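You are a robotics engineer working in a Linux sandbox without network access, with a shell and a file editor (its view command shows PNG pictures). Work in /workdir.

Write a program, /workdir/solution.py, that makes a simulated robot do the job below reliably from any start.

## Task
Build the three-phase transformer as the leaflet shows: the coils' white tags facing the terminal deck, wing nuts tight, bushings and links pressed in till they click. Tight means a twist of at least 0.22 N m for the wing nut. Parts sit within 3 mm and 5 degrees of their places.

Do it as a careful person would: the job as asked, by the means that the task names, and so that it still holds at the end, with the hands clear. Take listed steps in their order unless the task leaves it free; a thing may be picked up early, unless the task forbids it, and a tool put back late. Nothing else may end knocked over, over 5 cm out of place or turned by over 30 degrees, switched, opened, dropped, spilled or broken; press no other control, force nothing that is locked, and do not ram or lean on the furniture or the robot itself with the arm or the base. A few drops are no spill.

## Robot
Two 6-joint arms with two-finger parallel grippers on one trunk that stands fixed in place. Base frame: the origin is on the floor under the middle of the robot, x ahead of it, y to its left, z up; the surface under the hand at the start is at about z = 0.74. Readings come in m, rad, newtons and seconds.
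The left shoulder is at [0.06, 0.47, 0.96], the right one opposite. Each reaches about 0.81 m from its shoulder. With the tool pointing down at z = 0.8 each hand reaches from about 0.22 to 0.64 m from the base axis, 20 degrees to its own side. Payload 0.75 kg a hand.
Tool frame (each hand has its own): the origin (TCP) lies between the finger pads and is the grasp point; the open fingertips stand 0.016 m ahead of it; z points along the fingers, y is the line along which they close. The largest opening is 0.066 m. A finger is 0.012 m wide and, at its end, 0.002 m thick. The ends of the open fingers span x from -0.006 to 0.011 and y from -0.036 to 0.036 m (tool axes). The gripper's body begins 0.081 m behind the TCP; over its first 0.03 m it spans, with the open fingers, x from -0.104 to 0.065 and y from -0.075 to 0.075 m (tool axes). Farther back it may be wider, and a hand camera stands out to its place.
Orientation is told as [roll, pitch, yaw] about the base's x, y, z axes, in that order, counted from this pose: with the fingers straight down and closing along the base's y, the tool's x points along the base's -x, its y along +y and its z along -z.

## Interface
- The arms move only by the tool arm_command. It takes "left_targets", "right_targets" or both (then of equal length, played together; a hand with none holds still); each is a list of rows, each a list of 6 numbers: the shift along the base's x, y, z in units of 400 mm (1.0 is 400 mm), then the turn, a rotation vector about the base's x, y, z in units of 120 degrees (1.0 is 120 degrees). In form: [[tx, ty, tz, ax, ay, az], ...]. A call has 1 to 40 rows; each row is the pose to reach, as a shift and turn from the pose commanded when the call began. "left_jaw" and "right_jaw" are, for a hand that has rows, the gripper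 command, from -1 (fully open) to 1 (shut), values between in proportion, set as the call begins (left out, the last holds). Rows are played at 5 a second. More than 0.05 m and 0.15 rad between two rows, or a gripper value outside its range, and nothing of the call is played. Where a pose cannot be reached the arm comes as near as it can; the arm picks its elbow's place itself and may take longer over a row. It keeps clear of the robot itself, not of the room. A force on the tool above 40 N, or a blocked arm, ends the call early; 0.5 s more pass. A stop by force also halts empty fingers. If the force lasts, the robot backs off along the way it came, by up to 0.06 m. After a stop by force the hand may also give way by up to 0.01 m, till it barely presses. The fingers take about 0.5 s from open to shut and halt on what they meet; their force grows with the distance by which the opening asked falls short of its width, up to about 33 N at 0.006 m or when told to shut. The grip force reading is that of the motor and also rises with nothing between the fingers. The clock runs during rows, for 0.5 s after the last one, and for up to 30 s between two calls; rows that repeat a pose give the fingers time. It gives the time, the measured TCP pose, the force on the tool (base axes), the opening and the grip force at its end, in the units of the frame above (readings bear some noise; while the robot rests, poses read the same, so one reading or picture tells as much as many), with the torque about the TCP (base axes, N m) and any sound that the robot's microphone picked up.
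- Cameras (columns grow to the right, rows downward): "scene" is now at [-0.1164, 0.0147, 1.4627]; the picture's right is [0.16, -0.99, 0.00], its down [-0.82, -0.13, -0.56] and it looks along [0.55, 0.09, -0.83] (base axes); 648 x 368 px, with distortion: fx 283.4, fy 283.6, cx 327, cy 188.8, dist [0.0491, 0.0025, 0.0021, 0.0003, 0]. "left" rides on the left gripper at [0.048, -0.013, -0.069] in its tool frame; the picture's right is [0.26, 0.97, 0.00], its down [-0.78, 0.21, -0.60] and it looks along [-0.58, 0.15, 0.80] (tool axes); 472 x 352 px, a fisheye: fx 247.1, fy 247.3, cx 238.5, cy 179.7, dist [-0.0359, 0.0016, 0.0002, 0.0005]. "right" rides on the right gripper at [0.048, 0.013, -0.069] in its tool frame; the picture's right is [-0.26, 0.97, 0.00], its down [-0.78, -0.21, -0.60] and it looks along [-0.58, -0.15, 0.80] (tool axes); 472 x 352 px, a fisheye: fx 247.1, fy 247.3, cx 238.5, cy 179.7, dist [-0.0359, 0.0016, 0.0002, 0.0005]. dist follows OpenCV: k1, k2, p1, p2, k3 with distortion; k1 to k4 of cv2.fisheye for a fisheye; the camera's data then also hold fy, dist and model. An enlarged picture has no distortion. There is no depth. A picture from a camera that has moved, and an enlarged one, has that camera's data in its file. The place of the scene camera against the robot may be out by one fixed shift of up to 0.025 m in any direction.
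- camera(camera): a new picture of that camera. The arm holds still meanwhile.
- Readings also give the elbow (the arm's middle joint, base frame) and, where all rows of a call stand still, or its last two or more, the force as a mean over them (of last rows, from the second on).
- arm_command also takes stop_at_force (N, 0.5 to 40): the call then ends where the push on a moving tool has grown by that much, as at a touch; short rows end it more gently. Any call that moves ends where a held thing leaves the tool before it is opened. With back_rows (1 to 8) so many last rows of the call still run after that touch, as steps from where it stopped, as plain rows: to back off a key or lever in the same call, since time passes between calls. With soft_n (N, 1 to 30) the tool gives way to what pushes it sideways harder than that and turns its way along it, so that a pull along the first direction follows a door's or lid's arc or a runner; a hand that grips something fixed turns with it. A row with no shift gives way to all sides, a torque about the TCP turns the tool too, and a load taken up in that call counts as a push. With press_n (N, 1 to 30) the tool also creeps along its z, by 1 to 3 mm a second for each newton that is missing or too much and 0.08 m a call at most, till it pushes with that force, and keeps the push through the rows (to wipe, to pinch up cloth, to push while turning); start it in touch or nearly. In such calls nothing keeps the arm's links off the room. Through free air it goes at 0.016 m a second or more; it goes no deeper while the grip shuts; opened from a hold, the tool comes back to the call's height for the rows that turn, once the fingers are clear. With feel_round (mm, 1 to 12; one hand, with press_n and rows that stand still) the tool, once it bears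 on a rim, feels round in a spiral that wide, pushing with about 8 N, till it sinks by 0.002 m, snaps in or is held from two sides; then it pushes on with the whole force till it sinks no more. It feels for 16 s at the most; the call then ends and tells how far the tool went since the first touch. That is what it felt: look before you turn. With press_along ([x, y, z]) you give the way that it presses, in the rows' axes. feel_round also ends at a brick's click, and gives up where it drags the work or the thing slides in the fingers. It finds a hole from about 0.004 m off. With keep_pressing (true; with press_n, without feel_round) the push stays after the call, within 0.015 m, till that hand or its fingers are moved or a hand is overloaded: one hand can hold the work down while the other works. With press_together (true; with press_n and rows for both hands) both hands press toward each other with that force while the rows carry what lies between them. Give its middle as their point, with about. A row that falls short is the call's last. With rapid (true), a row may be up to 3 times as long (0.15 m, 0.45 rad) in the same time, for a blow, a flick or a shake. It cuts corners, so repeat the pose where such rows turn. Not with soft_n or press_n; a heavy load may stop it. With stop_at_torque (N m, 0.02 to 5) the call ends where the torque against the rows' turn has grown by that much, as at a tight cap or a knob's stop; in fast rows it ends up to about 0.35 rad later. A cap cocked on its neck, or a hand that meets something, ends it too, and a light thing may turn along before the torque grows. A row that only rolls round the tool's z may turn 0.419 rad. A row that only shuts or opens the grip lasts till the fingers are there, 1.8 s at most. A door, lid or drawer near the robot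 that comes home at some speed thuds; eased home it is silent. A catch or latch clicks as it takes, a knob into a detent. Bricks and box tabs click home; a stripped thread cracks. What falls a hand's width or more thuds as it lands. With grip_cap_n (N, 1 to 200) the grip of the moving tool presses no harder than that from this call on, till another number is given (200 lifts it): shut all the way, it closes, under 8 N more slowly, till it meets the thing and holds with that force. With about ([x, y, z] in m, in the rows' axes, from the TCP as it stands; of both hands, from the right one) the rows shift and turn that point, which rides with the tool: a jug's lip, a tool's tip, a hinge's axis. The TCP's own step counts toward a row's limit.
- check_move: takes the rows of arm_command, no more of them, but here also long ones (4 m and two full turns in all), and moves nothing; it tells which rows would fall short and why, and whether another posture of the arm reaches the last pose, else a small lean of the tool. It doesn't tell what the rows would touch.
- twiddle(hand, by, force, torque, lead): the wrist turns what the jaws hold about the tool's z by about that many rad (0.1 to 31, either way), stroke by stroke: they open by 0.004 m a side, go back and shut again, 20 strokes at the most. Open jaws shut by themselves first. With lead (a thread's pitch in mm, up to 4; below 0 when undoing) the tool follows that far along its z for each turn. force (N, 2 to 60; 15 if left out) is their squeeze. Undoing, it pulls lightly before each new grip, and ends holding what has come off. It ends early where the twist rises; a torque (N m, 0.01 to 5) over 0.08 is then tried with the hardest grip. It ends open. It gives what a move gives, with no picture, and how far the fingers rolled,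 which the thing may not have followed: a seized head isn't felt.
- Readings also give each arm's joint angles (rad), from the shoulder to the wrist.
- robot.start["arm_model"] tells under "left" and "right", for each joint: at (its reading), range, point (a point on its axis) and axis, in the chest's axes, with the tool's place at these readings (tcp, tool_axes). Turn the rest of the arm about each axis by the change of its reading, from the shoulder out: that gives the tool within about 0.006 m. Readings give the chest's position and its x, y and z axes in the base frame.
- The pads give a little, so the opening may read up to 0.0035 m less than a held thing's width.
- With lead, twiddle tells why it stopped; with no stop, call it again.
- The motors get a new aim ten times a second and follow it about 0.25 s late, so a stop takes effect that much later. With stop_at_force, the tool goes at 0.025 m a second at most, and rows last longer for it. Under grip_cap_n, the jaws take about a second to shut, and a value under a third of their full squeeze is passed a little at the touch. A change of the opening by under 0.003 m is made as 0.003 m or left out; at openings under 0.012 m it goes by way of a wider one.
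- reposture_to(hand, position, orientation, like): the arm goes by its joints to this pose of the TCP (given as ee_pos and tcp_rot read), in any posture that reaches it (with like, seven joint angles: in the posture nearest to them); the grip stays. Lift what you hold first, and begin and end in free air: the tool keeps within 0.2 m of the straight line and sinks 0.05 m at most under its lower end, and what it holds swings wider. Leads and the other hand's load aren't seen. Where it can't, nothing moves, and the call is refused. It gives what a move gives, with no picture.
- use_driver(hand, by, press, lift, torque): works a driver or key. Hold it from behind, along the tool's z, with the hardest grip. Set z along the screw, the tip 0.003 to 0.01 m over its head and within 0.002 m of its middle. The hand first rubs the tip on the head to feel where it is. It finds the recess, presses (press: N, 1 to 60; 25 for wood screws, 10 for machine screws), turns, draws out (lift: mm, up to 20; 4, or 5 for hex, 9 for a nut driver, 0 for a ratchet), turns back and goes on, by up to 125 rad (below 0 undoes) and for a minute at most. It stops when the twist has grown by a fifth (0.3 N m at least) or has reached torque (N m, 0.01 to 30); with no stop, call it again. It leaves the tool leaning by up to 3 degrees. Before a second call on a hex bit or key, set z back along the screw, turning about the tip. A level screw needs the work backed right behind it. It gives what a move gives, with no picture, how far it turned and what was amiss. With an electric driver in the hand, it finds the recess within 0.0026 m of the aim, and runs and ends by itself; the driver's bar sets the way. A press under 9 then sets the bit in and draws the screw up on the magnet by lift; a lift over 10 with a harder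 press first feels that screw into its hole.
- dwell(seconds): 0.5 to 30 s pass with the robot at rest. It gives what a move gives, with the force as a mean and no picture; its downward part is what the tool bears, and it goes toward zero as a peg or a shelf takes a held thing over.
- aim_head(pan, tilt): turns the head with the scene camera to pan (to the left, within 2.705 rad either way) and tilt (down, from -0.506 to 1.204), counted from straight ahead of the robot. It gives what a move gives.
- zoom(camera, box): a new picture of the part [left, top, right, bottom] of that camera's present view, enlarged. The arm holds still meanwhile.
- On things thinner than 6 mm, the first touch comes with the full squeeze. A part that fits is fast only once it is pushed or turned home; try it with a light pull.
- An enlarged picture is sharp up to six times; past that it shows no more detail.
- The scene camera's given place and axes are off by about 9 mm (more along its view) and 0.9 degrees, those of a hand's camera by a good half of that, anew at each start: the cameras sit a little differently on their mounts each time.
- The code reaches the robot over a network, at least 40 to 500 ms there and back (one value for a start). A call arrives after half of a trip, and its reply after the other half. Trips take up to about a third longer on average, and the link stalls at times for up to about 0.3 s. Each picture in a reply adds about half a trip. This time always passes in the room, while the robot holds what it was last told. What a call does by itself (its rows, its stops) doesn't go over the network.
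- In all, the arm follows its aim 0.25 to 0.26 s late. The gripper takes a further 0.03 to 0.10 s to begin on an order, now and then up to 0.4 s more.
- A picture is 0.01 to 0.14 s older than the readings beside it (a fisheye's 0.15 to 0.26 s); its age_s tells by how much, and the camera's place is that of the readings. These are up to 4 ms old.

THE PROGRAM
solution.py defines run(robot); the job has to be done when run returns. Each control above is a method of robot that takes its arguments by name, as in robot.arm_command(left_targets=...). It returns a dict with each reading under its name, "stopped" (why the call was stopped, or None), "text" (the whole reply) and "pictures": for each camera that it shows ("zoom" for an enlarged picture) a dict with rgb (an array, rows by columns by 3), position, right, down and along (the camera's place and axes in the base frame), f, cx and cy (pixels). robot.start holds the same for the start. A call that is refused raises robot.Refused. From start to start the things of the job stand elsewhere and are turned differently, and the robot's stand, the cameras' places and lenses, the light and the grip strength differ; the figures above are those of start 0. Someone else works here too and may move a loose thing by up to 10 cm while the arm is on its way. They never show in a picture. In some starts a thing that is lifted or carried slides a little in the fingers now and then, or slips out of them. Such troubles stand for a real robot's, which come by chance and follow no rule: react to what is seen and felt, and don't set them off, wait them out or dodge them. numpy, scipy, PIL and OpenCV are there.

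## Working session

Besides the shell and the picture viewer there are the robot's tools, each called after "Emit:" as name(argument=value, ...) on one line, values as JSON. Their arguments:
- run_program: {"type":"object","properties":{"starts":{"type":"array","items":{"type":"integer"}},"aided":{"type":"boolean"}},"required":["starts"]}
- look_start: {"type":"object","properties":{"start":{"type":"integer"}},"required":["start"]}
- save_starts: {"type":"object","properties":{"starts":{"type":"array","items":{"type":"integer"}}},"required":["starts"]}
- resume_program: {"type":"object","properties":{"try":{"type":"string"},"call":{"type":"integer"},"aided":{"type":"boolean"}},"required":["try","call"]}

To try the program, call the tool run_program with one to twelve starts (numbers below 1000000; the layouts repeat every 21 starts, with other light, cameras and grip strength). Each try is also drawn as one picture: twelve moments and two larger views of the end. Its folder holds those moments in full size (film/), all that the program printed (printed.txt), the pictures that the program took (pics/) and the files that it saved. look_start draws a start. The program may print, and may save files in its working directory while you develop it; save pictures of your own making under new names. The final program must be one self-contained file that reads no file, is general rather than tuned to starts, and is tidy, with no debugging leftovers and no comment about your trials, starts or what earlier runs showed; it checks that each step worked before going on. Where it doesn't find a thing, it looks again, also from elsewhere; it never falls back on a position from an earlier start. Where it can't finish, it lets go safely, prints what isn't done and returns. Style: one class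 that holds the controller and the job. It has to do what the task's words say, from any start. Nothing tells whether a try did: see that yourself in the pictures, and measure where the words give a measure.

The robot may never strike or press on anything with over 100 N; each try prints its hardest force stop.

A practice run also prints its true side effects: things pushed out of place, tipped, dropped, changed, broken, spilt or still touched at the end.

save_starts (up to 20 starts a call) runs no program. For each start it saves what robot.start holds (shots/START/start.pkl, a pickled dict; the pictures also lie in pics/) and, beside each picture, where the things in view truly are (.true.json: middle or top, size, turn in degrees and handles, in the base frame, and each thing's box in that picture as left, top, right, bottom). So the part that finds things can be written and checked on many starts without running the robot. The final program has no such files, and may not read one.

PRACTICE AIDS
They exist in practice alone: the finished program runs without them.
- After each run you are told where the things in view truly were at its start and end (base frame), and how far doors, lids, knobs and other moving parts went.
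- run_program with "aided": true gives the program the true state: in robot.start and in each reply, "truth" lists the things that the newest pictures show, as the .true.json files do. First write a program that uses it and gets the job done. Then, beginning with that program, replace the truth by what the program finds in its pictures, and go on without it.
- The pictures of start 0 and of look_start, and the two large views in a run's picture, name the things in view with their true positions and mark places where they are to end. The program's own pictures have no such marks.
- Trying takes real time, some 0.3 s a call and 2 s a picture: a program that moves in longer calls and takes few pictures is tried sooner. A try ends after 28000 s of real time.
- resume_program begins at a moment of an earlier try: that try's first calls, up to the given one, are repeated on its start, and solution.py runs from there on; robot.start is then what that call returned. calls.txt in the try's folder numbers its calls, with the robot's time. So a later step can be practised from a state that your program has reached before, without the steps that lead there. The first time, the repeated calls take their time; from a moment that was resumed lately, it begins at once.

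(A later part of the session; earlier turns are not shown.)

```bash
cd /workdir && cat src/finding.py src/consts.py
```

```text
# ---------------------------------------------------------------- finding things on the table

CELL = 0.002
MAP_X, MAP_Y = np.arange(0.16, 0.9, CELL), np.arange(-0.76, 0.76, CELL)


def resting(kind, up, place, yaw):
    """The pose of a part that lies on the table with its direction up on top and its middle over the place."""
    body = SHAPES[kind]
    tipped = spin(0, np.arccos(up[2])) if abs(up[2]) > 0.99 else turn(unit(np.cross(up, Z)) * np.arccos(up[2]))
    rotation = spin(2, yaw) @ tipped
    return pose((*(place[:2] - (rotation @ body.middle)[:2]), TABLE - (body.corners @ up).min()), rotation)


def heading_of(where):
    return np.arctan2(where[1, 0], where[0, 0])


def grounded(kind, where):
    """This pose of a part, raised or lowered till it touches the table."""
    return pose((TABLE - apply(where, SHAPES[kind].corners)[:, 2].min()) * Z) @ where


def settled(kind, where):
    """The pose in which a part rests on the table, if the fitted one is near to that."""
    up = where[:3, np.argmax(np.abs(where[2, :3]))]
    lean = np.cross(up * np.sign(up[2]), Z)
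    if kind in WEIGHTS and np.linalg.norm(lean) < 0.08:
        where = nudged(where, np.r_[0, 0, 0, lean], apply(where, SHAPES[kind].middle))
    where = rocked(kind, where, [0.0])[0]
    return grounded(kind, where) if (where - grounded(kind, where))[2, 3] < 0.004 else where


def rocked(kind, where, angles):
    """The poses of a wing nut that lies on its side, rocked by these angles from level; any other pose stays as it is."""
    if kind != "nut" or abs(where[2, 1]) < 0.8:
        return [where]
    return [where @ pose(rotation=spin(2, angle - np.arctan(where[2, 0] / where[2, 1]))) for angle in angles]


def cells_of(points):
    """The cells of the table's map under these points."""
    cells = ((points[..., :2] - (MAP_X[0], MAP_Y[0])) / CELL).round()
    return np.clip(cells, 0, (len(MAP_X) - 1, len(MAP_Y) - 1)).astype(np.int32)


def middle_of(part):
    return apply(part.where, SHAPES[part.kind].middle)


def covered(view, others):
    """A mask of what these things cover in the view."""
    mask = np.zeros(view.rgb.shape[:2], np.float32)
    for body, where, _ in others:
        for solid in body.solids:
            pixels, depth = project(view, apply(where, solid))
            if depth.min() > 0.01:
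                cv2.fillConvexPoly(mask, cv2.convexHull(pixels.round().astype(np.int32)), 1.0)
    return cv2.dilate(mask, np.ones((5, 5)))


def table_map(views, height, others):
    """The views' colours, seen from above at that height over the table, and which view shows each cell (or -1)."""
    cells = np.stack(np.meshgrid(MAP_X, MAP_Y, [TABLE + height], indexing="ij"), -1)[:, :, 0]
    colours, source, best = np.zeros(cells.shape, np.float32), np.full(cells.shape[:2], -1), np.zeros(cells.shape[:2])
    for i, view in enumerate(views):
        pixels, depth = project(view, cells)
        inside = np.minimum(pixels, view.size - 1 - pixels).min(-1) * depth / view.f * (depth > 0.03)
        better = (inside > best) & (sample(covered(view, others), pixels) == 0)
        colours[better], source[better] = sample(smoothed(view, 0.7), pixels)[better], i
        best[better] = inside[better]
    return colours, source


def bare_table(colours, source):
    return likeness(tint(colours), PAINTS.index("table")) * (source >= 0)


def table_top(views):
    """A mask of the map's cells that belong to the table."""
    bare = cv2.blur(bare_table(*table_map(views, 0.0, ())), (5, 5)) > 0.4
    shares = bare[:, np.abs(MAP_Y) < 0.45].mean(1), bare[(MAP_X > 0.25) & (MAP_X < 0.45)].mean(0)
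    wide = [np.convolve(share > least, np.ones(9), "same") > 4 for share, least in zip(shares, (0.15, 0.6))]
    return np.outer(*[(np.cumsum(cells) > 0) & (np.cumsum(cells[::-1])[::-1] > 0) for cells in wide]).astype(np.uint8)


def blots(views, kind, top, others):
    """Places on the table's top where the views show much of the kind's paint, each with the view that shows it."""
    body, paint = SHAPES[kind], KIT[kind].paint
    colours, source = table_map(views, np.ptp(body.corners @ KIT[kind].ups[0]) * 0.6, others)
    alike, bare, light = resemblance(colours, paint) * (source >= 0) * top, bare_table(colours, source), colours.max(-1)
    shade = light / (cv2.blur(bare * light, (61, 61)) / (cv2.blur(bare, (61, 61)) + 1e-4) + 1e-4)
    alike *= {"white": np.clip((shade - 0.8) * 3, 0, 1), "grey": np.clip((1.1 - shade) * 5, 0.4, 1)}.get(PAINTS[paint], 1)
    spread = np.sort(np.ptp(body.corners, axis=0))[1] / CELL
    near, wide = (cv2.GaussianBlur(alike, (0, 0), share * spread) for share in (0.35, 1.2))
    strength = near - 0.7 * wide
    rows, columns = np.nonzero((strength >= cv2.dilate(strength, np.ones((15, 15)))) & (strength > 0.04))
    source = cv2.dilate(source.astype(np.int16), np.ones((21, 21))) * (source < 0) + source * (source >= 0)
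    return [(np.array([MAP_X[rows[i]], MAP_Y[columns[i]]]), views[source[rows[i], columns[i]]])
            for i in np.argsort(-strength[rows, columns])]


def tag_turn(view, body, where, others):
    """The turn about a coil's axis that brings its tag onto the view's white, how clearly, and the rim's share in sight."""
    turns = pose(rotation=spin(2, np.arange(180) * np.pi / 90))
    profile = np.array([(r, 0, 56.3) for r in (24, 25.5, 27)] + [(29.4, 0, z) for z in (53, 50, 47, 40, 18, 14, 8, 4)]) * MM
    points, normals = (np.einsum("aij,pj->api", (where @ turns)[:, :3, :3], rows).reshape(-1, 3)
                       for rows in (profile, np.array([Z] * 3 + [X] * 8)))
    points += where[:3, 3]
    pixels, facing = project(view, points)[0], (unit(view.where[:3, 3] - points) * normals).sum(1)
    seen = ((pixels > 1) & (pixels < view.size - 2)).all(1) & (facing > np.where(normals @ where[:3, 2] > 0.5, 0.25, 0.45))
    for blocker, place, grow in [(body, where, -0.0012)] + list(others):
        seen &= ~hidden(view.where[:3, 3], points, blocker, place, grow)
    colours = sample(smoothed(view, 0.7), pixels.reshape(180, -1, 2))
    white = likeness(tint(colours), PAINTS.index("white")) * np.clip((colours.min(-1) - 0.15) * 6, 0, 1)
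    seen = seen.reshape(180, -1) * 1.0

    def around(values, half):
        return sum(np.roll(values, shift, 0) for shift in range(-half, half + 1))

    on, count = around(white * seen, 7), around(seen, 7)
    beside, rest = around(white * seen, 16) - on, around(seen, 16) - count
    stripe = (on - count * beside / np.maximum(rest, 1)) * (rest > 3)
    gain = stripe @ np.where(profile[:, 2] > 0.01, 1, -1) / np.sqrt(15 * count.sum(1) + 200)
    return turns[np.argmax(gain)], gain.max(), seen[:, :3].mean()


def fit_part(views, kind, start, expected, prior, others, reaches):
    """Fit a part to the views; a turned part is not let spin, except that a coil follows its tag, also upside down."""
    body, axis, tag = SHAPES[kind], np.r_[0, 0, 0, expected[:3, 2]], 0.0
    fit = refine(views, body, start, expected, prior + np.outer(axis, axis) * 1e5 * (kind in TURNED), others, reaches)
    if kind in COILS:
        spun, tag, rim = tag_turn(views[0], body, fit.where, others)
        other_spun, other_tag, _ = tag_turn(views[0], body, fit.where @ UPENDED, others)
        upended = other_tag > tag + 0.3 or rim > 0.95 and tag < 0.05
        spun, tag = (UPENDED @ other_spun, other_tag) if upended else (spun, tag)
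        if upended or tag > 0.3:
            other = refine(views, body, fit.where @ spun, expected @ spun, prior + np.outer(axis, axis) * 1e3, others,
                           reaches[-4:])
            fit = other if other.score > fit.score - 0.04 else fit
    fit.kind, fit.tag = kind, tag
    return fit


def refit(view, part, radius, others):
    """Fit a known part to a close view: about as it was thought to lie, or else leaning on something."""
    kind, body, sides = part.kind, SHAPES[part.kind], spin(2, np.arange(6) * np.pi / 3) @ X
    shifts = list(pose(0.4 * radius * sides)) + [pose()]
    level = [(refine([view], body, start, lie, belief((8, 8, 0.3), (0.1, 0.1, 15)), others, (24, 16, 12, 8, 6)), lie)
             for lie in rocked(kind, part.where, (-0.2, 0.0, 0.2))
             for start in [slide(view, body, lie, radius, others)[0]] + [shift @ lie for shift in shifts]]
    reaches = (6, 4, 3, 3) if kind == "yoke" else (12, 8, 6, 4, 3)
    found = max((fit_part([view], kind, fit.where, lie, belief((8, 8, 2), (2, 2, 15)), others, reaches)
                 for fit, lie in sorted(level, key=lambda entry: -entry[0].score)[:3]), key=lambda fit: fit.score)
    if found.score > 0.55 or part.perch:
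        return found
    leans = [grounded(kind, nudged(part.where, np.r_[0, 0, 0, 0.4 * side], middle_of(part))) for side in sides]
    starts = [slide(view, body, lie, 0.02, others)[0] for lie in leans]
    fits = [fit_part([view], kind, start, start, belief(10, 15), others, (24, 20, 16, 12, 8, 6, 4, 3)) for start in starts]
    return max([found] + [fit for fit in fits if fit.score > max(found.score + 0.25, 0.6) and fit.support > 35
                          and abs((fit.where - grounded(kind, fit.where))[2, 3]) < 0.006], key=lambda fit: fit.score)


def match(view, kind, place, ups, others, radius):
    """The best fit to the view of a part of this kind that lies within radius of the place."""
    body, eye, tries = SHAPES[kind], view.where[:3, 3], []
    for up in ups:
        copies = 1 if abs(up[2]) < 0.99 else 24 if kind in TURNED else 2
        for yaw in np.arange(0, 2 * np.pi / copies - 0.01, np.pi / 12 if body.reach < 0.055 else np.pi / 24):
            where = resting(kind, up, place, yaw)
            slid, strength = slide(view, body, where, radius, others)
            ray, middle = apply(slid, body.middle) - eye, apply(where, body.middle)
            tries.append((strength, pose(eye + ray * (middle - eye)[2] / ray[2] - middle) @ where))
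    fits = []
    for _, where in sorted(tries, key=lambda entry: -entry[0])[:4]:
        fit = fit_part([view], kind, where, where, belief((15, 15, 3), (2, 2, 20)), others, (7, 5, 4, 3, 3))
        whole = len(outline(view, body, fit.where).index)
        fit.merit = fit.support / (0.7 * fit.count + 0.3 * whole + 5)
        fit.merit -= 45 * max(overlap(kind, fit.where, others), 0) if kind == "nut" else 0
        fits.append(fit)
    return max(fits, key=lambda fit: fit.merit)


def overlap(kind, where, things):
    """How deep a part at this pose would lie within these things."""
    points = apply(where, SHAPES[kind].corners * 0.9 + SHAPES[kind].middle * 0.1)
    return -clearance(points, np.zeros(len(points)), things, 0.001)


def seek(views, kind, count, top, others, ups):
    """Up to count parts of this kind that the views show on the table's top, beside the other things."""
    fits, found, radius = [], [], max(0.012, 0.5 * SHAPES[kind].reach)
    inland = cv2.erode(top, np.ones((11, 11)), borderType=cv2.BORDER_CONSTANT, borderValue=0)
    for rank, (place, view) in enumerate(blots(views, kind, top, others)[:count + 12]):
        if rank > count + 2 and sum(fit.merit > 0.65 for fit in found) == count:
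            break
        fits.append(match(view, kind, place, ups, others, radius))
        for closer in (radius, 0.012) if radius > 0.02 else ():
            if fits[-1].merit > 0.25:
                fits.append(match(view, kind, middle_of(fits[-1]), ups, others, closer))
        found = []
        for fit in sorted(fits, key=lambda fit: -fit.merit):
            taken = list(others) + [(SHAPES[kind], part.where) for part in found]
            apart = all(np.linalg.norm(middle_of(fit) - middle_of(part)) > 0.015 for part in found)
            if (fit.merit > 0.42 and len(found) < count and apart and inland[tuple(cells_of(middle_of(fit)))]
                    and overlap(kind, fit.where, taken) < 0.004):
                found.append(fit)
    return found

ROW_UNITS = np.array([0.4] * 3 + [np.radians(120)] * 3)
WEIGHTS = {"yoke": 6.3, "inner": 2.0, "green": 2.7, "yellow": 2.7, "red": 2.7}
SHOULDER_STRENGTH, LIFTABLE = 12.2, 0.75
TIGHT = 0.45
STAND_OFF, LIFT, HOVER = 0.045, 0.035, 0.012
PARKED = {hand: solve_arm(hand, pose((0.22, -side * 0.55, 1.12), DOWN)) for hand, side in SIDE.items()}
RELAY_COST = 2.5
SNUG, HOOK = -0.0035, 0.005
ASIDES = (0.0, 0.012, -0.012, 0.024, -0.024)
SLIDE_GRID = np.arange(-32, 33) * 0.01
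CUBE = np.array(list(product((-1, 1), repeat=3)))
COILS = ("green", "yellow", "red")
WALLS = {"ring": 0.0208, "inner": 0.0165, **dict.fromkeys(COILS, 0.0248)}
TURNED = COILS + ("ring", "inner", "bushing")
HALF_TURN = [pose(), pose(rotation=spin(2, np.pi))]
UPENDED = pose(0.056 * Z, spin(0, np.pi))
ROUND = [pose(rotation=spin(2, angle)) for angle in np.arange(24) * np.pi / 12]


def kind_of(count, paint, ups, copies):
    """How many the kit holds, the paint to seek, the ways it can lie (its own direction that is up), its symmetry."""
    return SimpleNamespace(count=count, paint=PAINTS.index(paint), ups=ups, copies=np.array(copies))


KIT = {**{paint: kind_of(1, paint, [Z, Y, -Z], [pose()]) for paint in COILS},
       "inner": kind_of(3, "copper", [Z, Y], ROUND), "ring": kind_of(3, "tan", [Z], ROUND),
       "rest": kind_of(1, "tan", [Z], HALF_TURN), "link": kind_of(2, "blue", [Y, X, -Z], HALF_TURN),
       "bushing": kind_of(3, "white", [Y, Z], ROUND), "nut": kind_of(2, "brass", [Y, Z], HALF_TURN),
       "yoke": kind_of(1, "grey", [Z, Y], HALF_TURN)}
LOOSE_KINDS = [kind for kind in KIT if kind != "rest"]


def burden(arm, kind, tools):
    """What it costs to lift this kind of part with the tool at these poses; from 1 on the shoulder may be too weak."""
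    moments = strain(solve_arm(arm.hand, tools), WEIGHTS.get(kind, 0.0))
    return np.maximum(moments - arm.strength + 1.2, 0) * (kind in WEIGHTS)


def require(condition, trouble):
    if not condition:
        raise RuntimeError(trouble)
```

```bash
cd /workdir && cat src/job.py src/mounting.py
```

```text
    # ------------------------------------------------------------ the job

    def inspect(self, place, part=None):
        """Look at a seat from the head and note the part that is on it; True if that part is well in its place."""
        kind, body, home = place.kind, SHAPES[place.kind], self.base @ place.where
        for arm in self.arms:
            self.park(arm)
        view = self.scene_view(apply(home, body.middle) + (body.reach + 0.02) * CUBE + place.rise / 2 * Z)
        others, prior = self.blockers(part), belief((0.8, 0.8, 4), (3, 3, 15))
        starts = [pose(height * Z, spin(2, yaw)) for height in np.arange(0, place.rise + 0.003, 0.005)
                  for yaw in (np.arange(6) * np.pi / 6 if kind == "nut" else [0])]
        fits = [fit_part([view], kind, home @ start, home @ start, prior, others, (8, 6, 4, 3, 3)) for start in starts]
        found = max(fits, key=lambda fit: fit.score - 0.05 * ((fit.where - home)[2, 3] > 0.003))
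        self.forget(part)
        if found.score < 0.45:
            return False
        error = offset(found.where, home, apply(home, body.middle))
        well = (np.linalg.norm(error[:3] * [1, 1, 0.6]) < 0.0025 and (kind == "nut" or found.where[2, 2] > np.cos(0.07))
                and (len(place.copies) > 2 or abs(error[5]) < np.radians(3.8)) and (kind not in COILS or found.tag > 0.3))
        self.parts.append(SimpleNamespace(kind=kind, where=found.where, perch=place,
                                          seat=place if well and place.fast else None))
        return well and place.fast

    def carry_out(self, move, place=None):
        """Make a planned move, with the other arm out of the way; True if it ends on the seat."""
        self.make_room(move.arm)
        if move.stroke is not None:
            (self.rake_out if move.way == "rake" else self.slide_along)(move)
            return False
        if not self.pick(move):
            return False
        if move.release is None:
            self.set_down(move)
            return False
        try:
            {"nut": self.start_nut, "bushing": self.press_in, "link": self.press_in}.get(place.kind, self.slip_on)(move, place)
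        finally:
            part = move.part
            if move.arm.held and np.linalg.norm((self.tool(move.arm) @ move.arm.grip - move.end)[:2, 3]) < 0.02:
                part.where, part.perch = self.tool(move.arm) @ move.arm.grip, place
                self.hoist(move.arm, self.lift_for(part))
                part.perch = None
        part.perch = place
        if place.kind == "nut":
            self.run_down(part, place)
        return True

    def free_hands(self):
        """Put down what the hands hold and draw them back."""
        for arm in self.arms:
            for attempt in (self.put_away, self.put_away, self.lower):
                with suppress(*self.troubles):
                    if arm.held:
                        attempt(arm)
            if not self.parked(arm) and self.base is not None:
                self.open_from(arm, self.tool(arm), arm.opening, None)
                self.back_off(arm)

    def recover(self, place):
        """After a step has failed: empty the hands, and look again where everything is."""
        self.free_hands()
        if place and (self.perched(place) or self.missing(place.kind)):
            self.inspect(place, *self.perched(place))
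        self.survey()
        self.search(LOOSE_KINDS)

    def fill(self, place):
        """Bring a part to this seat and make it fast there, trying again in other ways if need be."""
        for _ in range(30):
            if any(part.seat is place for part in self.parts):
                return
            move = None
            try:
                if not self.loose(place.kind):
                    self.survey()
                    self.search([place.kind])
                if place.kind == "nut" and any(map(self.threaded, self.perched(place))):
                    self.run_down(*self.perched(place), place)
                else:
                    move = self.next_move(place)
                    require(move, "no part is within reach")
                    if not self.carry_out(move, place):
                        continue
                require(self.inspect(place, *self.perched(place)), "the part does not sit right")
            except self.troubles as trouble:
                print(f"{place.kind}: {trouble}")
                if move and move.grip is not None:
                    self.doubts[move.part.kind][move.grip] += 1.0
                self.recover(place)
        require(any(part.seat is place for part in self.parts), f"a {place.kind} could not be fitted")

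    def review(self, kinds):
        """Look again at the fitted parts of these kinds, and put right any that was disturbed."""
        for part in [part for part in self.parts if part.seat and part.kind in kinds]:
            if not self.inspect(part.seat, part):
                self.fill(part.seat)

    def clear_base(self):
        """Move the parts to roomier places that would be hard to take once the build has grown."""
        for _ in range(25):
            self.level_parts()
            hemmed = [part for part in self.loose() if part.kind != "rest" and self.hemmed_in(part)]
            hemmed += 3 * [part for part in hemmed if self.behind_base(part)]
            move = next(filter(None, map(self.plan_shift, hemmed)), None)
            if move is None:
                return
            try:
                self.carry_out(move)
            except self.troubles as trouble:
                print(f"{move.part.kind}: {trouble}")
                self.recover(None)

    def build(self):
        try:
            require(self.calibrate(), "the base was not found")
            self.survey()
            self.search(LOOSE_KINDS)
            self.clear_base()
            for place in self.seats:
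                if place.kind == "yoke":
                    self.review(COILS)
                self.fill(place)
            self.review(COILS + ("bushing", "link"))
        except self.troubles as trouble:
            print(f"Stopped: {trouble}")
            self.free_hands()
        for arm in self.arms:
            self.park(arm)
        left = [place.kind for place in self.open_seats()]
        print(f"Not done: {', '.join(left)}" if left else "The transformer is built.")
    # ------------------------------------------------------------ putting parts on the base

    def sight_seat(self, arm, place):
        """The base's pose as the hand's camera sees it round this seat."""
        middle = apply(self.base @ place.where, (0, 0, place.mouth / 2 - 0.015))
        view = self.hand_view(arm, middle + 0.38 * np.linalg.norm(middle - (self.tool(arm) @ arm.lens)[:3, 3]) * CUBE)
        found = refine([view], BASE, self.base, self.base, belief(1.5, 0.5), self.blockers(BASE), (12, 9, 6, 4, 3, 3))
        return found.where if found.score > 0.4 and found.support > 25 else self.base

    def height(self, arm, goal):
        return self.tool(arm)[2, 3] - goal[2, 3]

    def clicked(self, heard):
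        """Whether, after so many sounds, something has snapped home and not popped out again."""
        since = "".join(self.sounds[heard:]).split("pop")[-1]
        return "snap" in since or "click" in since

    def press(self, arm, goal, forces, floor=-1.0):
        """Bear down over the goal with these forces in turn; True once the part snaps or sinks below the floor."""
        aim, heard = goal.copy(), len(self.sounds)
        for force in forces:
            aim[:2, 3] += np.clip(0.5 * (goal - self.tool(arm))[:2, 3], -0.0006, 0.0006)
            aim[2, 3] = self.tool(arm)[2, 3]
            stopped = self.follow(arm, [solve_arm(arm.hand, aim)], press=force, touching=True, rest=2)
            home = self.height(arm, goal) < floor or self.clicked(heard)
            if home or stopped:
                break
        for share in (0.5, 0.01):
            self.follow(arm, [self.joints(arm)], press=share * force, touching=True, rest=0)
        return home or self.height(arm, goal) < floor or self.clicked(heard)

    def thread(self, move, place, depth, tried=0):
        """Get the held part that deep into the mouth of its seat; returns the tool's pose with the part fully home."""
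        arm, way = move.arm, move.release.where
        put = pose(-move.release.gap * Z) @ move.put
        goal = self.tool_for(arm, self.base @ way, put, place.copies)
        if self.height(arm, goal) < place.mouth and np.linalg.norm((goal - self.tool(arm))[:2, 3]) < 0.012:
            return goal
        heavy = self.overtaxed(arm, solve_arm(arm.hand, pose(place.rise * Z) @ goal), 0.3)
        inward = unit((SHOULDER[arm.hand] - goal[:3, 3]) * [1, 1, 0]) * heavy
        hover = pose((place.rise + HOVER) * Z + 0.007 * inward) @ goal
        require(self.travel(arm, solve_arm(arm.hand, hover)), "no way to the seat")
        if heavy or place.rise > place.mouth:
            require(self.sight_load(arm), "the part does not sit right in the fingers")
            goal = self.tool_for(arm, self.base @ way, put, place.copies)
        for attempt in range(tried, tried + 9):
            self.glide(arm, pose((place.mouth + 0.007) * Z + 0.002 * inward) @ goal, 0.006)
            require(self.sight_load(arm), "the part does not sit right in the fingers")
            goal = self.tool_for(arm, self.sight_seat(arm, place) @ way, put, place.copies)
            spread = (0.0014 if place.kind == "link" else 0.0007) * np.sqrt(max(attempt - 1, 0))
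            aside = pose(spin(2, 2.4 * attempt) @ X * spread * (1, 0.7, 0))
            for _ in range(3):
                require(self.glide(arm, pose((place.mouth + 0.003) * Z) @ aside @ goal, 0.005), "the seat is out of reach")
                if np.linalg.norm((aside @ goal - self.tool(arm))[:2, 3]) < 0.0009:
                    break
            self.glide(arm, pose((place.mouth - depth - 0.002) * Z) @ aside @ goal, 0.003, touching=True)
            floor = place.mouth - depth
            if self.height(arm, goal) < floor or self.press(arm, aside @ goal, (3, 6), floor):
                return goal
        raise RuntimeError("the part does not go in")

    def slip_on(self, move, place):
        """Lower a ring, a coil or the yoke onto the limbs as far as the hand can go, and let it go."""
        arm, gap = move.arm, move.release.gap
        goal = self.thread(move, place, min(0.005, place.mouth - gap - 0.002))
        self.glide(arm, pose((gap + 0.001) * Z) @ goal, 0.005, touching=True)
        floor = min(gap + 0.005, place.mouth - 0.003)
        require(self.height(arm, goal) < floor or self.press(arm, goal, (3, 6), floor)
                or self.height(arm, goal) < place.mouth - 0.01, "the part does not slide down")
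        self.let_go(arm)

    def press_in(self, move, place):
        """Press a bushing or a link home till it clicks, and let it go; a link that does not click is drawn out again."""
        arm, heard = move.arm, len(self.sounds)
        for tried, most in enumerate((25, 28, 31) if place.kind == "link" else (28,)):
            if tried:
                self.hoist(arm, place.rise + HOVER)
            goal = self.thread(move, place, 0.003, tried)
            if not self.clicked(heard):
                self.press(arm, goal, np.arange(4, most + 1, 3))
            place.fast = self.clicked(heard)
            if place.fast:
                break
        require(place.fast or place.kind == "bushing", "the part does not click")
        self.let_go(arm)

    # ------------------------------------------------------------ wing nuts

    def swing(self, arm, tool, pivot, angle):
        """Tool poses that turn this one about the upright through the pivot by the angle, or as far as the arm can."""
        tools, things = [tool], self.things()
        while (len(tools) - 1) * 0.07 < abs(angle):
            ahead = nudged(tools[-1], np.r_[0, 0, 0, 0, 0, np.sign(angle) * 0.07], pivot)
            step = np.abs(solve_arm(arm.hand, ahead) - solve_arm(arm.hand, tools[-1])).max()
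            if (awkwardness(arm.hand, np.array([ahead, pose(0.025 * Z) @ ahead])).max() > 1.2 or step > 0.4
                    or self.room(arm, solve_arm(arm.hand, ahead), 0.046, things, 0.002)[0] < 0):
                break
            tools.append(ahead)
        return tools

    def start_nut(self, move, place):
        """Set a wing nut on its stud and give it a first turn."""
        arm, pivot = move.arm, (self.base @ place.where)[:3, 3]
        move.put = self.swing(arm, pose(0.005 * Z) @ move.put, pivot, 0.7)[-1]
        goal = self.thread(move, place, 0.002)
        start = pose((self.height(arm, goal) - 0.002) * Z) @ goal
        self.follow(arm, list(solve_arm(arm.hand, np.array(self.swing(arm, start, pivot, -1.6)))), touching=True)
        self.let_go(arm)

    def best_stroke(self, nut, pivot):
        """The arm, headings and tool poses of the longest clockwise stroke of the fingers round a nut."""
        things, offers = self.things(nut), []
        for arm, tilt, rise, flip in product(self.arms, np.radians(np.arange(30, 60, 5)), (0, 0.4), (0, np.pi)):
            radial = np.arctan2(*(pivot - SHOULDER[arm.hand])[1::-1])
            turns = np.radians(np.arange(78, -79, -6))
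            tools = (pose(pivot + 0.015 * Z, aimed(radial + turns, np.minimum(tilt + rise * np.abs(turns), 1.25))
                          @ spin(2, flip)) @ pose((-0.0025, 0, -0.004)))
            q = solve_arm(arm.hand, tools)
            costs = awkwardness(arm.hand, tools, 0.06)
            good = np.isfinite(costs) & (q[:, 2] - ELBOW_SET > 0.38)
            for i in np.nonzero(good)[0]:
                good[i] = self.room(arm, q[i], 0.048, things, 0.002)[0] > 0
            joined = good[1:] & good[:-1] & (np.abs(np.diff(q, axis=0)).max(1) < 0.6)
            run = max(np.split(np.arange(len(turns)), np.nonzero(~joined)[0] + 1), key=len)
            if len(run) > 3:
                offers.append((min(len(run), 22) - 3 * costs[run].mean() - 8 * rise - 2 * tilt - flip, arm,
                               radial + turns[run], tools[run]))
        require(offers, "the nut is out of reach")
        return max(offers, key=lambda offer: offer[0])[1:]

    def sight_nut(self, arm, nut, pivot):
        """Find the turn and the height of a nut on the stud through the pivot; True if the hand's camera shows it."""
        view, others = self.hand_view(arm, middle_of(nut) + 0.022 * CUBE), self.blockers(nut)
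        starts = [pose((*place[:2], nut.where[2, 3]), spin(2, yaw))
                  for place, yaw in product((pivot, nut.where[:3, 3]), np.arange(8) * np.pi / 8)]
        found = max((fit_part([view], "nut", start, start, belief((1, 1, 2), (1, 1, 20)), others, (24, 16, 10, 6, 4, 3))
                     for start in starts), key=lambda fit: fit.score)
        if found.score > 0.4:
            nut.where = found.where
        return found.score > 0.4

    def twist(self, arm, pivot):
        """The twist with which the hand turns what it grips clockwise about the upright through the pivot."""
        return (arm.torque + np.cross(self.tool(arm)[:3, 3] - pivot, arm.force))[2]

    def stroke(self, arm, tools, pivot, low):
        """Grip the nut and turn it through these tool poses, in short steps if it is low; True if it resists as tight."""
        self.set_jaws(arm, 0.0)
        ahead, stopped = list(solve_arm(arm.hand, tools[1:])), None
        while ahead and not stopped and self.twist(arm, pivot) < TIGHT:
            count = 1 if self.twist(arm, pivot) > 0.17 else 2 if low else 7
            stopped, ahead = self.follow(arm, ahead[:count], touching=True), ahead[count:]
        tight = self.twist(arm, pivot) > TIGHT - 0.03 and abs(self.height(arm, tools[0])) < 0.004
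        self.set_jaws(arm, 0.048)
        return tight

    def run_down(self, nut, place):
        """Turn a nut that sits on its stud down, stroke by stroke, till it is tight."""
        pivot = (self.base @ place.where)[:3, 3]
        arm, headings, sweep = self.best_stroke(nut, pivot)
        self.make_room(arm)
        self.set_jaws(arm, 0.048)
        over = pose(0.025 * Z) @ sweep[len(sweep) // 2]
        require(self.travel(arm, solve_arm(arm.hand, over)) and self.glide(arm, pose(-0.017 * Z) @ over, 0.008),
                "no way to the nut")
        turned, lost, tight = 0.0, 0, False
        while turned < 24 * np.pi:
            lost = 0 if self.sight_nut(arm, nut, pivot) else lost + 1
            require(lost < 3, "the nut is not on its stud")
            height = np.clip(nut.where[2, 3] - pivot[2], 0, 0.006)
            place.fast = tight and height < 0.0025
            if place.fast:
                break
            tools = pose((0.6 * height + 0.0005) * Z) @ sweep
            wings = wrap(2 * (heading_of(nut.where) - headings)) / 2
            first = np.argmin((wings[:-3] > -1.25) & (wings[:-3] < -0.35))
            at = np.argmin(np.linalg.norm(tools - self.tool(arm), axis=(1, 2)))
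            back = tools[np.linspace(at, first, abs(at - first) + 1).round().astype(int)]
            self.follow(arm, list(solve_arm(arm.hand, pose(0.006 * Z) @ back)), rest=0)
            tight = self.settle(arm, tools[first], 0.002) and self.stroke(arm, tools[first:], pivot, height < 0.0025)
            turned += max(headings[first] - headings[-1], 1.0)
        self.glide(arm, pose(0.025 * Z) @ self.tool(arm), 0.008)
        require(place.fast, "the nut does not come tight")
```

```bash
cd /workdir && cat src/handling.py
```

```text
    # ------------------------------------------------------------ picking up

    def sight_part(self, arm, part, radius):
        """Fit a loose part to a picture from the hand."""
        frame = apply(part.where, SHAPES[part.kind].corners)[:, None] + (radius + 0.004) * CUBE
        return refit(self.hand_view(arm, frame.reshape(-1, 3)), part, radius, self.blockers(part))

    def sight_load(self, arm):
        """Find how the held part sits in the fingers; False if the pictures don't show it there."""
        kind, body = arm.held.kind, SHAPES[arm.held.kind]
        frame = apply(self.tool(arm) @ arm.grip, body.middle + (body.corners - body.middle) * 1.3)
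        views = [self.hand_view(arm, frame)] + ([self.scene_view(frame)] if kind == "yoke" else [])
        tool, others = self.tool(arm), self.blockers(arm.held)
        expected, reaches = tool @ arm.grip, (20, 14, 10, 7, 5, 4, 3)

        def fits_from(starts, pitch):
            prior = belief((4, 1, 4), (2, pitch, 2), tool[:3, :3])
            return [fit_part(views, kind, start, expected, prior, others, reaches) for start in starts]

        def merit(fit):
            pitch = abs(turn_of(inverse(expected) @ fit.where) @ arm.grip[1, :3])
            return fit.score - 0.6 * min(pitch, 0.17) * (fit.score < 0.8)

        starts = [expected] + [slide(view, body, expected, 0.008, others)[0] for view in views]
        fits = fits_from(starts, 10) + fits_from(starts, 0.1)
        if max(map(merit, fits)) < 0.55:
            swung = [nudged(expected, np.r_[0, 0, 0, angle * tool[:3, 1]], apply(tool, 0.008 * Z))
                     for angle in (-0.5, -0.25, 0.25, 0.5)]
            fits += fits_from([slide(views[0], body, where, 0.008, others)[0] for where in swung], 10)
        best = max(fits, key=lambda fit: fit.score)
        found = best if best.where[:3, 2] @ expected[:3, 2] < 0 else max(fits, key=merit)
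        unmoved = np.abs(apply(found.where - expected, body.corners)).max() < 0.002
        if found.where[:3, 2] @ expected[:3, 2] < 0 or found.score < (0.3 if unmoved else 0.4):
            return False
        arm.grip = inverse(tool) @ found.where
        return True

    def open_from(self, arm, tool, width, part):
        """Open the fingers wider than the width, by as much as the things round this tool pose leave room for."""
        spare = self.room(arm, solve_arm(arm.hand, tool), min(width + 0.008, WIDEST), self.things(part), 0.008)[0]
        self.set_jaws(arm, min(width + 0.008 + max(spare, 0), WIDEST))

    def hoist(self, arm, height):
        """Raise the tool by that much."""
        top = self.tool(arm)[2, 3] + height
        for _ in range(3):
            if self.tool(arm)[2, 3] < top - 0.006:
                self.glide(arm, pose((top - self.tool(arm)[2, 3]) * Z) @ self.tool(arm), 0.008)
        require(self.tool(arm)[2, 3] > top - 0.012, "the hand did not rise")

    def approach(self, move):
        """Bring the fingers to the part by sight; returns the tool's goal, or None if the plan does not fit how it lies."""
        arm, part, planned = move.arm, move.part, move.part.where
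        middle = middle_of(part)
        require(self.travel(arm, solve_arm(arm.hand, move.take @ pose(-STAND_OFF * Z))), "no way to the part")
        for radius, back in ((0.015, 0.02), (0.004, 0.0)):
            found = self.sight_part(arm, part, radius)
            if found.score < (0.4 if back else 0.15):
                self.phantoms.append(part)
                self.look_round(arm, part)
                return None
            part.where = found.where if found.score > 0.4 else part.where
            change = offset(part.where, planned, middle)
            if move.grip is None and part.kind in TURNED and abs(planned[2, 2]) > 0.9:
                change[5] = 0.0
            if (np.abs(change) > (0.007, 0.007, 0.007, 0.3, 0.3, 0.15)).any():
                return None
            goal = nudged(move.take, change * [1, 1, 1, 0, 0, 1], middle)
            require(self.glide(arm, goal @ pose(-back * Z), 0.008), "the hand was stopped on its way in")
        return goal

    def look_round(self, arm, part):
        """Seek a part that does not lie as was thought in a wider picture from the hand."""
        self.forget(part)
        self.gather([self.hand_view(arm, middle_of(part) + CUBE * (0.09, 0.09, 0.03))])
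        require(not self.missing(part.kind), "the part is not where it was thought to be")

    def find_again(self, arm, part, expected, radius):
        """Note where a part lies that the hand has just left."""
        part.where = expected
        found = self.sight_part(arm, part, radius)
        part.where = found.where
        if found.score < 0.4:
            self.look_round(arm, part)

    def slide_along(self, move):
        """Slide a part over the table, leading by as much as the soft arm lags."""
        arm, part, weight = move.arm, move.part, WEIGHTS.get(move.part.kind, 0.0)
        force = (10 + 0.8 * weight) * (move.way == "press")
        if move.way == "tow":
            self.open_from(arm, move.take, move.width, part)
        else:
            self.set_jaws(arm, move.width)
        goal = self.approach(move)
        if goal is None:
            return
        if move.way != "tow":
            goal = pose(-0.002 * Z) @ goal
        self.glide(arm, goal, touching=True)
        if move.way == "tow":
            self.set_jaws(arm, 0.0)
        aim, lead, drag = np.zeros(3), np.zeros(3), 0.2 * (force + weight) * unit(move.stroke)
        for step in [*np.linspace(0, move.stroke, int(np.linalg.norm(move.stroke) / 0.009) + 2), move.stroke]:
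            path, aim = solve_arm(arm.hand, pose(np.linspace(aim, step + lead, 4)[1:]) @ goal), step + lead
            pull = drag @ jacobian(arm.hand, path[0])[:3] / STIFFNESS * step.any()
            stopped = self.follow(arm, list(path + pull), press=force, touching=True, rest=0)
            lag = step + (goal - self.tool(arm))[:3, 3]
            lead += 0.7 * lag * [1, 1, 0]
            if stopped or not -0.011 < lag[2] < 0.007 or np.linalg.norm(lead) > 0.06:
                break
        for share in (1.0, 0.0):
            self.follow(arm, [self.joints(arm)], press=share * force + 0.01, touching=True)
        moved = pose((self.tool(arm) - goal)[:3, 3] * [1, 1, 0])
        if move.way == "tow":
            self.set_jaws(arm, move.width + 0.01)
        self.hoist(arm, 0.025 + max(-self.height(arm, goal), 0))
        self.back_off(arm)
        self.find_again(arm, part, moved @ part.where, 0.025)

    def pick(self, move):
        """Take and lift a part as planned; False if it lies otherwise than the plan thought."""
        arm, part, planned = move.arm, move.part, move.part.where
        middle = SHAPES[part.kind].middle
        self.open_from(arm, move.take, move.width + 2 * abs(move.aside), part)
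        goal = self.approach(move)
        if goal is None:
            return False
        if np.linalg.norm((goal - self.tool(arm))[:3, 3]) > 0.003:
            self.glide(arm, goal, touching=True)
        grip, wanted = inverse(self.tool(arm)) @ part.where, inverse(move.take @ pose(-move.aside * Y)) @ planned
        grip[1, 3] += (apply(wanted, middle) - apply(grip, middle))[1]
        self.set_jaws(arm, 0.0)
        slack = 0.005 if move.grip is None else 0.0
        require(max(move.width - 0.0045 - slack, 0.002) < arm.opening < move.width + 0.003 + slack, "the grip is not sound")
        if part.kind == "yoke" and (arm.opening < 0.022) == (abs(part.where[2, 2]) > 0.7):
            part.where = resting("yoke", Y if arm.opening < 0.022 else Z, middle_of(part), heading_of(part.where))
            raise RuntimeError("by its width it lies on another face than was thought")
        arm.held, arm.grip, arm.hold = part, grip, arm.opening
        if not self.threaded(part):
            self.hoist(arm, self.lift_for(part))
        part.perch = None
        require(self.sight_load(arm) or move.release is None, "the part does not sit right in the fingers")
        return True

    # ------------------------------------------------------------ setting down

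    @staticmethod
    def tool_for(arm, where, tool, copies):
        """The tool pose near the given one that brings the held part to this pose, or to one that looks the same."""
        twist = (inverse(where) @ tool @ arm.grip)[:2, :2]
        yaw, step = np.arctan2(twist[1, 0] - twist[0, 1], np.trace(twist)), 2 * np.pi / len(copies)
        yaw = yaw if len(copies) > 2 else np.round(yaw / step) * step
        return where @ pose(rotation=spin(2, yaw)) @ inverse(arm.grip)

    def let_go(self, arm):
        """Open the fingers and draw back along them."""
        part, tool = arm.held, self.tool(arm)
        part.where, arm.held = tool @ arm.grip, None
        self.open_from(arm, tool, arm.opening + 0.002, part)
        self.back_off(arm)

    def back_off(self, arm):
        return any(self.glide(arm, self.tool(arm) @ pose(-share * STAND_OFF * Z), 0.008) for share in (1, 0.6))

    def set_down(self, move):
        """Put the held part on the table where the plan wants it."""
        arm, part = move.arm, move.part
        goal = self.tool_for(arm, move.end, move.put, KIT[part.kind].copies)
        if np.isinf(self.crowding(arm, self.things(part), pose(0.003 * Z) @ goal, move.width)):
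            goal = move.put
        hover, now = solve_arm(arm.hand, pose(LIFT * Z) @ goal), self.joints(arm)
        if hover[1] < now[1] and self.overtaxed(arm, now, 0.3):
            hover = shoulder_held(arm.hand, hover, now[1])
        require(self.travel(arm, hover), "no way to the free place")
        self.sight_load(arm)
        lowest = apply(goal @ arm.grip, SHAPES[part.kind].corners)[:, 2].min() - TABLE
        goal = pose(-min(lowest, self.room(arm, solve_arm(arm.hand, goal), arm.opening, [], 0.001)[1] + 0.001) * Z) @ goal
        self.glide(arm, pose(0.006 * Z) @ goal)
        self.glide(arm, pose(-0.001 * Z) @ goal, 0.003, touching=True)
        if self.height(arm, goal) > 0.009:
            self.shunned.append((SHAPES[part.kind], move.end))
            self.hoist(arm, LIFT)
            raise RuntimeError("something lies where the part was to be put down")
        strayed = (self.tool(arm) - goal)[:3, 3] * [1, 1, 0]
        self.let_go(arm)
        end = move.end
        if part.kind == "yoke" and 0.4 < abs(end[2, 2]) < 0.9:
            end = resting("yoke", Z, apply(end, SHAPES["yoke"].middle), heading_of(end))
        self.find_again(arm, part, pose(strayed) @ end, 0.015)

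    def put_away(self, arm):
        """Get rid of what the hand holds by putting it on a free place, upright or the way it hangs."""
        part = arm.held
        part.where = self.tool(arm) @ arm.grip
        move = SimpleNamespace(part=part, arm=arm, take=self.tool(arm), width=arm.opening, aside=0.0)
        ups = [spin(2, yaw) @ up for up in KIT[part.kind].ups for yaw in np.arange(24) * np.pi / 12
               if yaw == 0 or part.kind in TURNED or np.isclose(yaw, np.pi)]
        ups.sort(key=lambda up: -up @ part.where[2, :3])
        lies = [resting(part.kind, up, Z, 0.0) for up in ups[:3]]
        require(any(self.choose_spot(move, lie) for lie in lies + [part.where]), "no room to put the part down")
        self.set_down(move)

    def lower(self, arm):
        """Bring what the hand holds straight down on whatever lies under it, and let it go there."""
        tool, things, load = self.tool(arm), self.things(), apply(arm.grip, skin_of(arm.held.kind))
        path = []
        for depth in np.arange(0, 0.4, 0.004):
            path.append(solve_arm(arm.hand, pose(-depth * Z) @ tool))
            if min(self.room(arm, path[-1], arm.opening, things, 0.001, load)) < -0.002:
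                break
        self.follow(arm, path, touching=True)
        self.let_go(arm)
```

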